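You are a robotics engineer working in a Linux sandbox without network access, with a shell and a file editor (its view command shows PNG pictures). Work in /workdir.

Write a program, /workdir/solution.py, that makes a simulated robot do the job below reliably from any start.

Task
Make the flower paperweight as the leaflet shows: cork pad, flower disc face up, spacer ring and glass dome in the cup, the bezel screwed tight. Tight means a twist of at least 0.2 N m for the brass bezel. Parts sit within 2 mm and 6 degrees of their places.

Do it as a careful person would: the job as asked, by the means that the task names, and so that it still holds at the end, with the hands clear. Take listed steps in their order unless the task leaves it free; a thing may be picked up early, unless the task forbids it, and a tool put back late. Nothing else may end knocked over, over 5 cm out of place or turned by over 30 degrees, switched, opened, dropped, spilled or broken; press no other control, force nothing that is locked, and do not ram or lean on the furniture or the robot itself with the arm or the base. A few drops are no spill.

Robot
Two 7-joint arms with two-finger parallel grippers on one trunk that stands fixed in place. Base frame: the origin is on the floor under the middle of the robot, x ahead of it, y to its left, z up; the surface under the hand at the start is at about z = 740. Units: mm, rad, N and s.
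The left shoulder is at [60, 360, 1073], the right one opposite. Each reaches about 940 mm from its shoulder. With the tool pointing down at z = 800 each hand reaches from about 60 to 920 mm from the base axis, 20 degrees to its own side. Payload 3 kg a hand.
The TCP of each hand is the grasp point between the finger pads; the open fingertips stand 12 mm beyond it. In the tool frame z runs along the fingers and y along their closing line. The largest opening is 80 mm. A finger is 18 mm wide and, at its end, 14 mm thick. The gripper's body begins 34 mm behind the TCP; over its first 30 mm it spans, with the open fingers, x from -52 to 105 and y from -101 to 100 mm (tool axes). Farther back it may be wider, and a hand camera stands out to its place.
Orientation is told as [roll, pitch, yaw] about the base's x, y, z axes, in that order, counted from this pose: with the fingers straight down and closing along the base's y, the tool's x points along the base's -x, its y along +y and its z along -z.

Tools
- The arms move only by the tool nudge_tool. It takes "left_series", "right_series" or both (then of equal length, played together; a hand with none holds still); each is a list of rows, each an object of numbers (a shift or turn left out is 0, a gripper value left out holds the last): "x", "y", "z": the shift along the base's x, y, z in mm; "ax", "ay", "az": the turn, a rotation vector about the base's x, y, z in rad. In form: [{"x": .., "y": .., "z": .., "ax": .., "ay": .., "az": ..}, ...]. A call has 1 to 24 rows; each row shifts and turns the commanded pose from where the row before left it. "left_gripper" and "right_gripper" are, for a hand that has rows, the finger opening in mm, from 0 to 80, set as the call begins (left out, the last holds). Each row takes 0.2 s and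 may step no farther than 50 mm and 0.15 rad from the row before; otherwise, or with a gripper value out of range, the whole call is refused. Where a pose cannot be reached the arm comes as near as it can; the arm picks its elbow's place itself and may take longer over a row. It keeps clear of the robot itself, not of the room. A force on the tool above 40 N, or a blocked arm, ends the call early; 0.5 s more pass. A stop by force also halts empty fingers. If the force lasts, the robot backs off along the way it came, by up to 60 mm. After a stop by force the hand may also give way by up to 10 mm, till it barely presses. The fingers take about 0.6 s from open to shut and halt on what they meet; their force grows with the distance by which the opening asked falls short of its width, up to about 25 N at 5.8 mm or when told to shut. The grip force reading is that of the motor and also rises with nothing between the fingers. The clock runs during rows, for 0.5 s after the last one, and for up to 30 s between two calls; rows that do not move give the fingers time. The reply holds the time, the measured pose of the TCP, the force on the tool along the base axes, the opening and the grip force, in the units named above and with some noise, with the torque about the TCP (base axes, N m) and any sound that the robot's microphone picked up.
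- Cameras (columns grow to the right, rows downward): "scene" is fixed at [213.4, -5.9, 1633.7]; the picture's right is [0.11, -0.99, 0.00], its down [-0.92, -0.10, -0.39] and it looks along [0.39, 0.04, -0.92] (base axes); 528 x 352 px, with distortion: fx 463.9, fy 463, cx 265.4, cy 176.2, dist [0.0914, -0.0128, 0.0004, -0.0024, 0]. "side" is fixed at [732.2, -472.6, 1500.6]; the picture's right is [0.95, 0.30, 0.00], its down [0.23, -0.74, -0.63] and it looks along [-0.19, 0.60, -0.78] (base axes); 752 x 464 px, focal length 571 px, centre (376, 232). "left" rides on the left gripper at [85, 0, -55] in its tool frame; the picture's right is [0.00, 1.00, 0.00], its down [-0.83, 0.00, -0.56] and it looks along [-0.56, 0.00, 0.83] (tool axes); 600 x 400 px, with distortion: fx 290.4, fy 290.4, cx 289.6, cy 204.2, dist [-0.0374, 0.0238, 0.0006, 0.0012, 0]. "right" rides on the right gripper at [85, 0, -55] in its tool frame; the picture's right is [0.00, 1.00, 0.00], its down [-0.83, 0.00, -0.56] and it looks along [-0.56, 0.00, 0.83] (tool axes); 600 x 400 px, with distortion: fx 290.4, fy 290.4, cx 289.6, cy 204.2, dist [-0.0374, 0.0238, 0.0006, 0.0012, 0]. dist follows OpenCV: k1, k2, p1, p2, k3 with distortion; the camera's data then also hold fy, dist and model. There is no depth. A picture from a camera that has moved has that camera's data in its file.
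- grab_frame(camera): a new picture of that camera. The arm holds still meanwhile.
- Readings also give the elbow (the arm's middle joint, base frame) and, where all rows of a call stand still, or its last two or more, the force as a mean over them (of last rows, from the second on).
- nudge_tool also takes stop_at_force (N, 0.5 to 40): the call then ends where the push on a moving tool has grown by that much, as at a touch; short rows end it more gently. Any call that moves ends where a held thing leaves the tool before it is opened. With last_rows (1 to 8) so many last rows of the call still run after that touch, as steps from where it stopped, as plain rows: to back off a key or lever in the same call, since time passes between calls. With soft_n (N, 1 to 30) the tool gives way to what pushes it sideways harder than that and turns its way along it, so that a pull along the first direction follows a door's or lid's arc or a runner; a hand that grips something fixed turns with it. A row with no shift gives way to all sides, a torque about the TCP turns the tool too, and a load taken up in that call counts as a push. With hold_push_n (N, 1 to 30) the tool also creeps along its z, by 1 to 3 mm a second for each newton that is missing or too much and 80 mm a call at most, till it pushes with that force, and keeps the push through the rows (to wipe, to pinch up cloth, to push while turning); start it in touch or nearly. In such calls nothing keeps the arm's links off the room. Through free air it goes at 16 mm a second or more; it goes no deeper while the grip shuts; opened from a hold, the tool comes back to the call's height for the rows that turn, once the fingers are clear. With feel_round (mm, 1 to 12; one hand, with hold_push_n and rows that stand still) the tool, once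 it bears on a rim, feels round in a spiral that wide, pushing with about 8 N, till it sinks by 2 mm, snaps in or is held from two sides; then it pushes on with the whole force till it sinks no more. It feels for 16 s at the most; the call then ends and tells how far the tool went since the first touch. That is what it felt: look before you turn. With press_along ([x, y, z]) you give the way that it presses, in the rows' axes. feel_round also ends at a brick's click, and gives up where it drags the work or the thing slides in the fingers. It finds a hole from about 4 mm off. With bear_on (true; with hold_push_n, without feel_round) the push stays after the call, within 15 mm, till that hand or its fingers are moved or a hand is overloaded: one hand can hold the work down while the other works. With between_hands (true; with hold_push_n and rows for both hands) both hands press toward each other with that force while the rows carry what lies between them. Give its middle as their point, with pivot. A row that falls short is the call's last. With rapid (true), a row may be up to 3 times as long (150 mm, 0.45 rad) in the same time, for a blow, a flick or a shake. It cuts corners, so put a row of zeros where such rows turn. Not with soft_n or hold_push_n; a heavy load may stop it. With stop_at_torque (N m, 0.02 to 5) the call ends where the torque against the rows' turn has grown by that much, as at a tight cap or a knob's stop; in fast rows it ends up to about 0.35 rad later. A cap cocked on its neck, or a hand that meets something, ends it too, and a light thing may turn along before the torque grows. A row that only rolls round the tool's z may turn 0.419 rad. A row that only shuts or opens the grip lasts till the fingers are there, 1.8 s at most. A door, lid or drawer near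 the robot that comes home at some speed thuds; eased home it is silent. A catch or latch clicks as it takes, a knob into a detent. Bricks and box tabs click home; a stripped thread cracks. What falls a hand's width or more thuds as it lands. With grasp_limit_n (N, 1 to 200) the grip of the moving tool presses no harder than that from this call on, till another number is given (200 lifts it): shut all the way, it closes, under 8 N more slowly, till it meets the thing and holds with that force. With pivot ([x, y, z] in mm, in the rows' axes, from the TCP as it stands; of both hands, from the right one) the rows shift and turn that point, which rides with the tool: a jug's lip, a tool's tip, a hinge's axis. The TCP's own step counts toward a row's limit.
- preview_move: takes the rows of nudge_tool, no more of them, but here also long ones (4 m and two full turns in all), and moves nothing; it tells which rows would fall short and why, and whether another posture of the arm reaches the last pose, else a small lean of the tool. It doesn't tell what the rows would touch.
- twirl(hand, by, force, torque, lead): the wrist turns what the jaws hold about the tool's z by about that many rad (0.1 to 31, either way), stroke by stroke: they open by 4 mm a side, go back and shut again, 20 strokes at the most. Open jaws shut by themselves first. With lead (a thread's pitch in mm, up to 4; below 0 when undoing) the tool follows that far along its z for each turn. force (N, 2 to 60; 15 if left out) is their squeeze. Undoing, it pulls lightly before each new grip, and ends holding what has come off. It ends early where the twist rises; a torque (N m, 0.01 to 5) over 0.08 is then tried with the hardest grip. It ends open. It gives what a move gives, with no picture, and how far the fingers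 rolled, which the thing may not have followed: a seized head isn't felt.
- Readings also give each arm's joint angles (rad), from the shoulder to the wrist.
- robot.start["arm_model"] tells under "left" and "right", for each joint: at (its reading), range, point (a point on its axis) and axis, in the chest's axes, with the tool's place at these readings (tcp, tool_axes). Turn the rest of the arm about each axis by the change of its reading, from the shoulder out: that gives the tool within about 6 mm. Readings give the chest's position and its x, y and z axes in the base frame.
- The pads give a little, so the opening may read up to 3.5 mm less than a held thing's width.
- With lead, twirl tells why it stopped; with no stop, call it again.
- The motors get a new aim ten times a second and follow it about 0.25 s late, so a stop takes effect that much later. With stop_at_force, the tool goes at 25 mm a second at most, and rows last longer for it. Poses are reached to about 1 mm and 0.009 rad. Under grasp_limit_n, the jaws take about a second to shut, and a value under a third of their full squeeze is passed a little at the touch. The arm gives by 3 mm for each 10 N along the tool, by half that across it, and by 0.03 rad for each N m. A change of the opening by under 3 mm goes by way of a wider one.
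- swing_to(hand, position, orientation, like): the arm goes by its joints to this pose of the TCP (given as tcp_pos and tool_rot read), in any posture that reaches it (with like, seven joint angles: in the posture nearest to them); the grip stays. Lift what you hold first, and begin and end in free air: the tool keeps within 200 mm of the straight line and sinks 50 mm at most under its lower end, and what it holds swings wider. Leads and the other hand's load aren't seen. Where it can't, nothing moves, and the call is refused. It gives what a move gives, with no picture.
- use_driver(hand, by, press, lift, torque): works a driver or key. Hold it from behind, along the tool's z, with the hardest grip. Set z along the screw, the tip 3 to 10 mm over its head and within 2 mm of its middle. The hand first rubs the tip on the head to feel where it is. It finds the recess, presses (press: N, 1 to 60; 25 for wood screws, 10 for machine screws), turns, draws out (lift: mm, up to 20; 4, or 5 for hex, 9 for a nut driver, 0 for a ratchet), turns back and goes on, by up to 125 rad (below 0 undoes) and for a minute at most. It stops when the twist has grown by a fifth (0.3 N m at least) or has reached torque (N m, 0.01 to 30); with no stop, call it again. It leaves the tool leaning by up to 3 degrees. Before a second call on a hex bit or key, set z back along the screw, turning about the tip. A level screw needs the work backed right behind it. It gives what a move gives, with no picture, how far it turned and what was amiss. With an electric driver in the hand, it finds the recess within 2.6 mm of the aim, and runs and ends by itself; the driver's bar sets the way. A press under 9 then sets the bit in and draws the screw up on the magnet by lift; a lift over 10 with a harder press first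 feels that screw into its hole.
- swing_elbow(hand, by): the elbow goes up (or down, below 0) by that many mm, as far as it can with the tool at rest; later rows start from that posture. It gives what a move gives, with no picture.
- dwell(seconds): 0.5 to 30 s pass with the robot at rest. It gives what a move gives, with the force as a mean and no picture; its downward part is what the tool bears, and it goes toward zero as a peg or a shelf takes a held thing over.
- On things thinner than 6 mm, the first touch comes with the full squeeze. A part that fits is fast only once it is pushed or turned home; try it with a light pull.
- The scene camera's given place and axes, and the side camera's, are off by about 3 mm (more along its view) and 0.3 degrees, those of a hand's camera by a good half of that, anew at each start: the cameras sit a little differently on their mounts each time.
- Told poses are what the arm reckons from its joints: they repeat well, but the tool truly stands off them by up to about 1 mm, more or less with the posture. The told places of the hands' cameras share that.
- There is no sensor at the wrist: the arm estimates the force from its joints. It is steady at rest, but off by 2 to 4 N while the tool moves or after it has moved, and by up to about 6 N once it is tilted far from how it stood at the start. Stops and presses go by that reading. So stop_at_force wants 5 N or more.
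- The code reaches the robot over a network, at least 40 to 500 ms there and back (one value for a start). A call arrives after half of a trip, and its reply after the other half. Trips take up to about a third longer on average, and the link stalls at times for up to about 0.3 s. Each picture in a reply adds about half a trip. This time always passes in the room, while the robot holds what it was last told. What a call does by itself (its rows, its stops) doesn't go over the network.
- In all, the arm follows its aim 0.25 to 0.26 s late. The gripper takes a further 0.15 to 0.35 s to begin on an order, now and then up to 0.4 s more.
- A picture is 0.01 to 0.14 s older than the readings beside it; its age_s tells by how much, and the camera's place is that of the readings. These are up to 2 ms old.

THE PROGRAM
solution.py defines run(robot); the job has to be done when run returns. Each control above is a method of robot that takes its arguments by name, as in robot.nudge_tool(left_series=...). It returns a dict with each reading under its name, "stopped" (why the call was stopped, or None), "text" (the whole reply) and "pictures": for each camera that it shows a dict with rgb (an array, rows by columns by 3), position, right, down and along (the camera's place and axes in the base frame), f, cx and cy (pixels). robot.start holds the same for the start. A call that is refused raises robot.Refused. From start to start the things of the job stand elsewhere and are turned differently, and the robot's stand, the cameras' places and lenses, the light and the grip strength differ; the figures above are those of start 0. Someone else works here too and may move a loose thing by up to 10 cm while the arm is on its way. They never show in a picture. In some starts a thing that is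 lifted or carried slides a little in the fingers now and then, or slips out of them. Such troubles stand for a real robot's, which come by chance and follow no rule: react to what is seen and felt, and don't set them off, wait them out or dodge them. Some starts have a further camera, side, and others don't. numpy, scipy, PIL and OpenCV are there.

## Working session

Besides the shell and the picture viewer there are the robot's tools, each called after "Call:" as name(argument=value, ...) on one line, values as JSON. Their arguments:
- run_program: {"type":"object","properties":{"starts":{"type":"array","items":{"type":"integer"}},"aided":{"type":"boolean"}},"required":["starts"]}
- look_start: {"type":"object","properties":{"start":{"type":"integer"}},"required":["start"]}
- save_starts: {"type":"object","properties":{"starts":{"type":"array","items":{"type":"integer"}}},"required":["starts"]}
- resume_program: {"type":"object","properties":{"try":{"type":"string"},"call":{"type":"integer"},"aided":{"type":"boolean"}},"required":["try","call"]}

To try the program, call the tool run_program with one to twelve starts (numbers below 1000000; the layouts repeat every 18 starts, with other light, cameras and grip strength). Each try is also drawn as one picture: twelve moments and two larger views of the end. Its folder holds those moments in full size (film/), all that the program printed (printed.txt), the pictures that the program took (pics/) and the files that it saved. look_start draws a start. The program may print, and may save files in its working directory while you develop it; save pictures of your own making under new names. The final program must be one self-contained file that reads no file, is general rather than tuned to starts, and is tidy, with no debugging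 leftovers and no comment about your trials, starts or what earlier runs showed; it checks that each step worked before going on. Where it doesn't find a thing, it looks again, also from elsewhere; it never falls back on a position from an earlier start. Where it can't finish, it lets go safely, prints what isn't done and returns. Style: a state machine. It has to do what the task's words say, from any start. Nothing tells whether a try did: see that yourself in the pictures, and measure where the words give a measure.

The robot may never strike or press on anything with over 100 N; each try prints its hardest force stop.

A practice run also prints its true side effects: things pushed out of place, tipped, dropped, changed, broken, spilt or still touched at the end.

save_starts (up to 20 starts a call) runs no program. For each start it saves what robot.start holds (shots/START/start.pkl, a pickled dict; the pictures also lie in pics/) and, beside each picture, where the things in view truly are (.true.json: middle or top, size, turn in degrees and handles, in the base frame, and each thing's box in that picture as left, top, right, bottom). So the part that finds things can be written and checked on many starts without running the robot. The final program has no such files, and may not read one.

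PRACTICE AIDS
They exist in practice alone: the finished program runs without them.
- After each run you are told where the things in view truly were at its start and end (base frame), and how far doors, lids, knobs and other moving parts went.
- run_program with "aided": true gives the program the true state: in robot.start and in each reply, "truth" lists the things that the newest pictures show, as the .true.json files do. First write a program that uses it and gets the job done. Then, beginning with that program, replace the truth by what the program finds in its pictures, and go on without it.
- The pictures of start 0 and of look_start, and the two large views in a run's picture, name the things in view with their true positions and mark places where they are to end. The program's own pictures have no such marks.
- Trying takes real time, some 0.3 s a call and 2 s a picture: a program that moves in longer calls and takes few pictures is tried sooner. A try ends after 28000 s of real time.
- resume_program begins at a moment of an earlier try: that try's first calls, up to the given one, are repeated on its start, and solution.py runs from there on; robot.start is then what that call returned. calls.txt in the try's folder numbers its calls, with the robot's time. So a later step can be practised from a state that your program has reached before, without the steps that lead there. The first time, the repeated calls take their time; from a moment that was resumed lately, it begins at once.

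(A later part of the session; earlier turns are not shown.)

View /tmp/a.png

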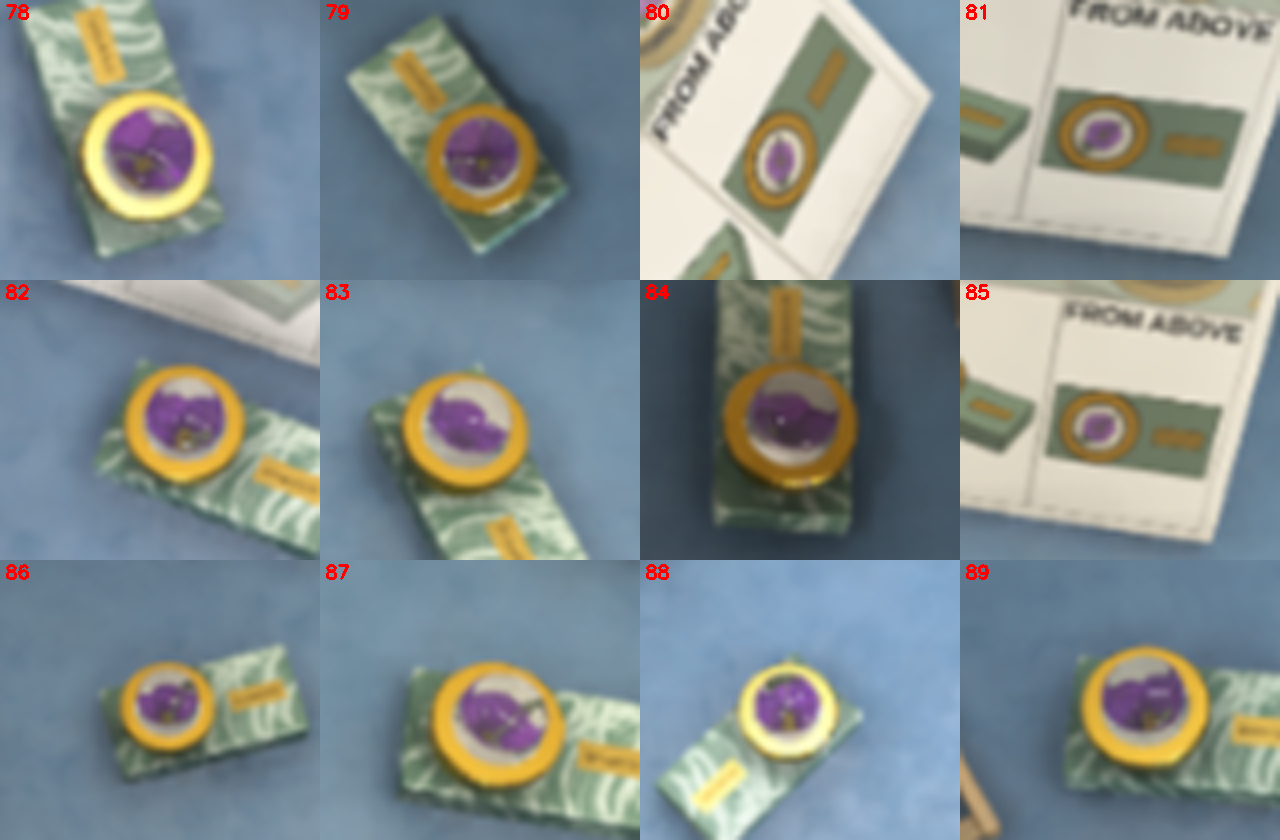

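```bash
cd /workdir; python - <<'E'
import cv2,glob,numpy as np
cv2.imwrite('/tmp/a.png',np.hstack([cv2.resize(cv2.imread(sorted(glob.glob(f'runs/048_start{s}/film/*.png'))[-1])[40:360,130:510],None,fx=1.4,fy=1.4,interpolation=cv2.INTER_CUBIC) for s in(80,81,85)]))
E
cat exp/t2.py | cut -c1-220
```

```text
import builtins
P = builtins.print
np.set_printoptions(precision=2, suppress=True, linewidth=200, legacy="1.25")
def resumed(robot, side, mounts, cup, turn, placed, leaflet=800.0):
    robot.start.setdefault("arm_model", {s: {"point": [[60, y, 0]]} for s, y in (("left", 360), ("right", -360))})
    j = Job(robot); JOB.append(j); b = j.bench; j.hand = j.hands[side]
    for h, m in zip(j.hands, mounts):
        if m is not None: h.mount = np.array(m, float); h.calibrated = True; h.rim = cup[2]
    b.cup = np.array(cup, float); b.turn = np.radians(turn); b.placed = list(ORDER[:placed]); b.leaflet = (np.array([1.0, 0, 0]), leaflet)
    return j, b, j.hand
def run(robot):
    j, b, h = resumed(robot, 1, (None, (0.05, 1.85, -1.58)), (667.7, -176.6, 775.2), -67, 5); b.lid = 6.0
    def go(push, rate, turn, start=1.06):
        h.rise(b.cup[2] + 11); h.move(at_height(b.cup, b.cup[2] + 11), start, 0.0); j.see_cup(h.look(), 3.0)
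        top = b.cup + b.lid * UP
        h.send(h.rows_to(top + 2 * UP) + [h.STILL] * 3); rest = h.force
        felt = h.feel(top[2]); h.press(push, rest); f = h.force - rest; y0 = h.yaw; p0 = h.point
        n = int(turn / rate); rows = [r for k in range(1, n + 1) for r in h.rows_to(h.aim, y0 - rate * k)]
        try: h.send(rows); s = "ok"
        except Stopped as e: s = str(e)[:40]
        P(push, rate, "rest", rest, f, "->", h.force - rest, h.twist, s, round(y0 - h.yaw, 2), h.point - p0)
    for push, rate, turn in ((29, .125, 1.5), (29, .04, .9), (29, .06, 1.4), (24, .125, 1.5), (24, .06, 1.4), (29, .04, .9), (29, .06, 1.4), (29, .125, 1.5), (24, .125, 1.5), (24, .06, 1.4), (29, .02, .45), (29, .04, .9)
```

View /tmp/a.png

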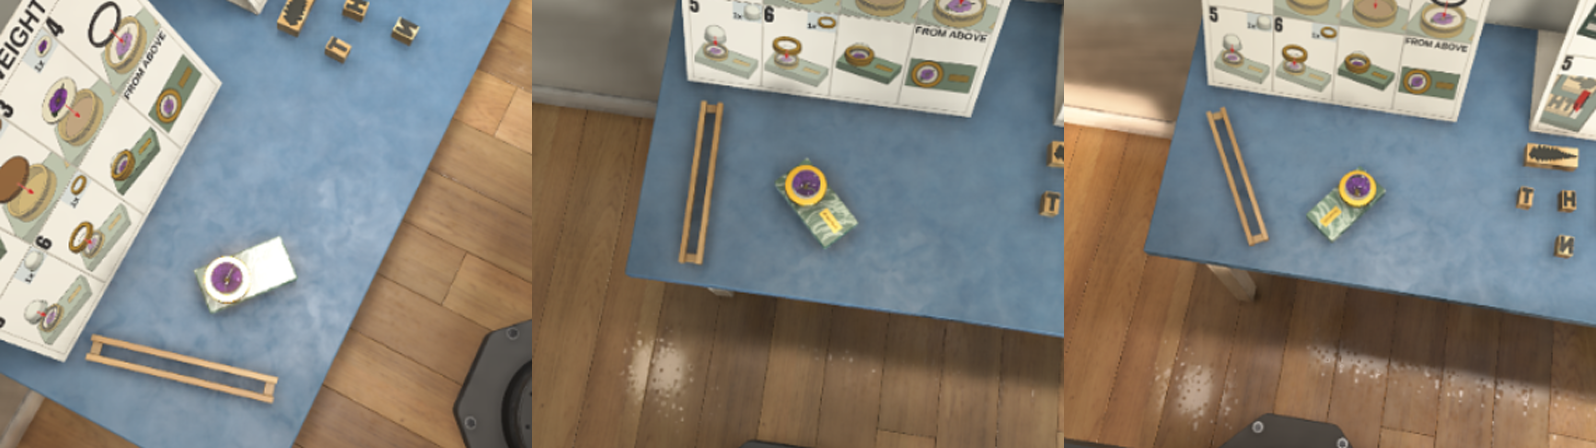

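```bash
cd /workdir && cmp solution.py final_048.py && echo same && python3 -m py_compile solution.py && echo compiles && wc -l solution.py && grep -nE "DBG|pickle|open\(|truth|imwrite|savez" solution.py; sed -n 1,40p solution.py; grep -nE "#" solution.py | grep -iE "start [0-9]|trial|earlier run|try [0-9]|run [0-9]"
```

```text
same
compiles
1507 solution.py
"""Assemble the flower paperweight: cork pad, flower disc, spacer ring, glass dome, bezel.

Parts are found with the hand cameras and gripped with the very ends of the fingers, so that
they can be set into the cup's mouth. The bezel is turned by fingertips that press on its top:
the push pins the loose base to the table, and the fingers slip before anything is strained.
Units are mm, rad and N; places are in the robot's base frame.
"""
from collections import Counter
from contextlib import suppress
from copy import copy
from dataclasses import dataclass, replace
from enum import Enum, auto
from itertools import product

import cv2
import numpy as np
from scipy.spatial.transform import Rotation as Rot

UP = np.array([0.0, 0.0, 1.0])
TIP = 12.0  # the fingertips stand this far beyond the TCP
FINGER = 9.0  # half a finger's width
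FINGER_THICK = 14.0
TABLE = 740.0  # roughly; the fingers feel for it

# ---------------------------------------------------------------- the kit

REST_TOP, MARBLE_TOP, RIM_TOP = 12.0, 20.0, 35.0  # heights above the table
MARBLE = (-36.0, 84.0, 30.0)  # the base's two ends and half its width, from the cup's axis
LEAF = np.radians(-131.4)  # the leaflet's view from above: the leaf's way, from the name plate's


@dataclass(frozen=True)
class Part:
    """A round thing. Its place is the middle of its foot."""

    name: str
    height: float
    radius: float
    edges: tuple  # circles that show: radius, height, and which half
    colours: tuple  # bands seen from above: inner radius, outer radius, tint
```

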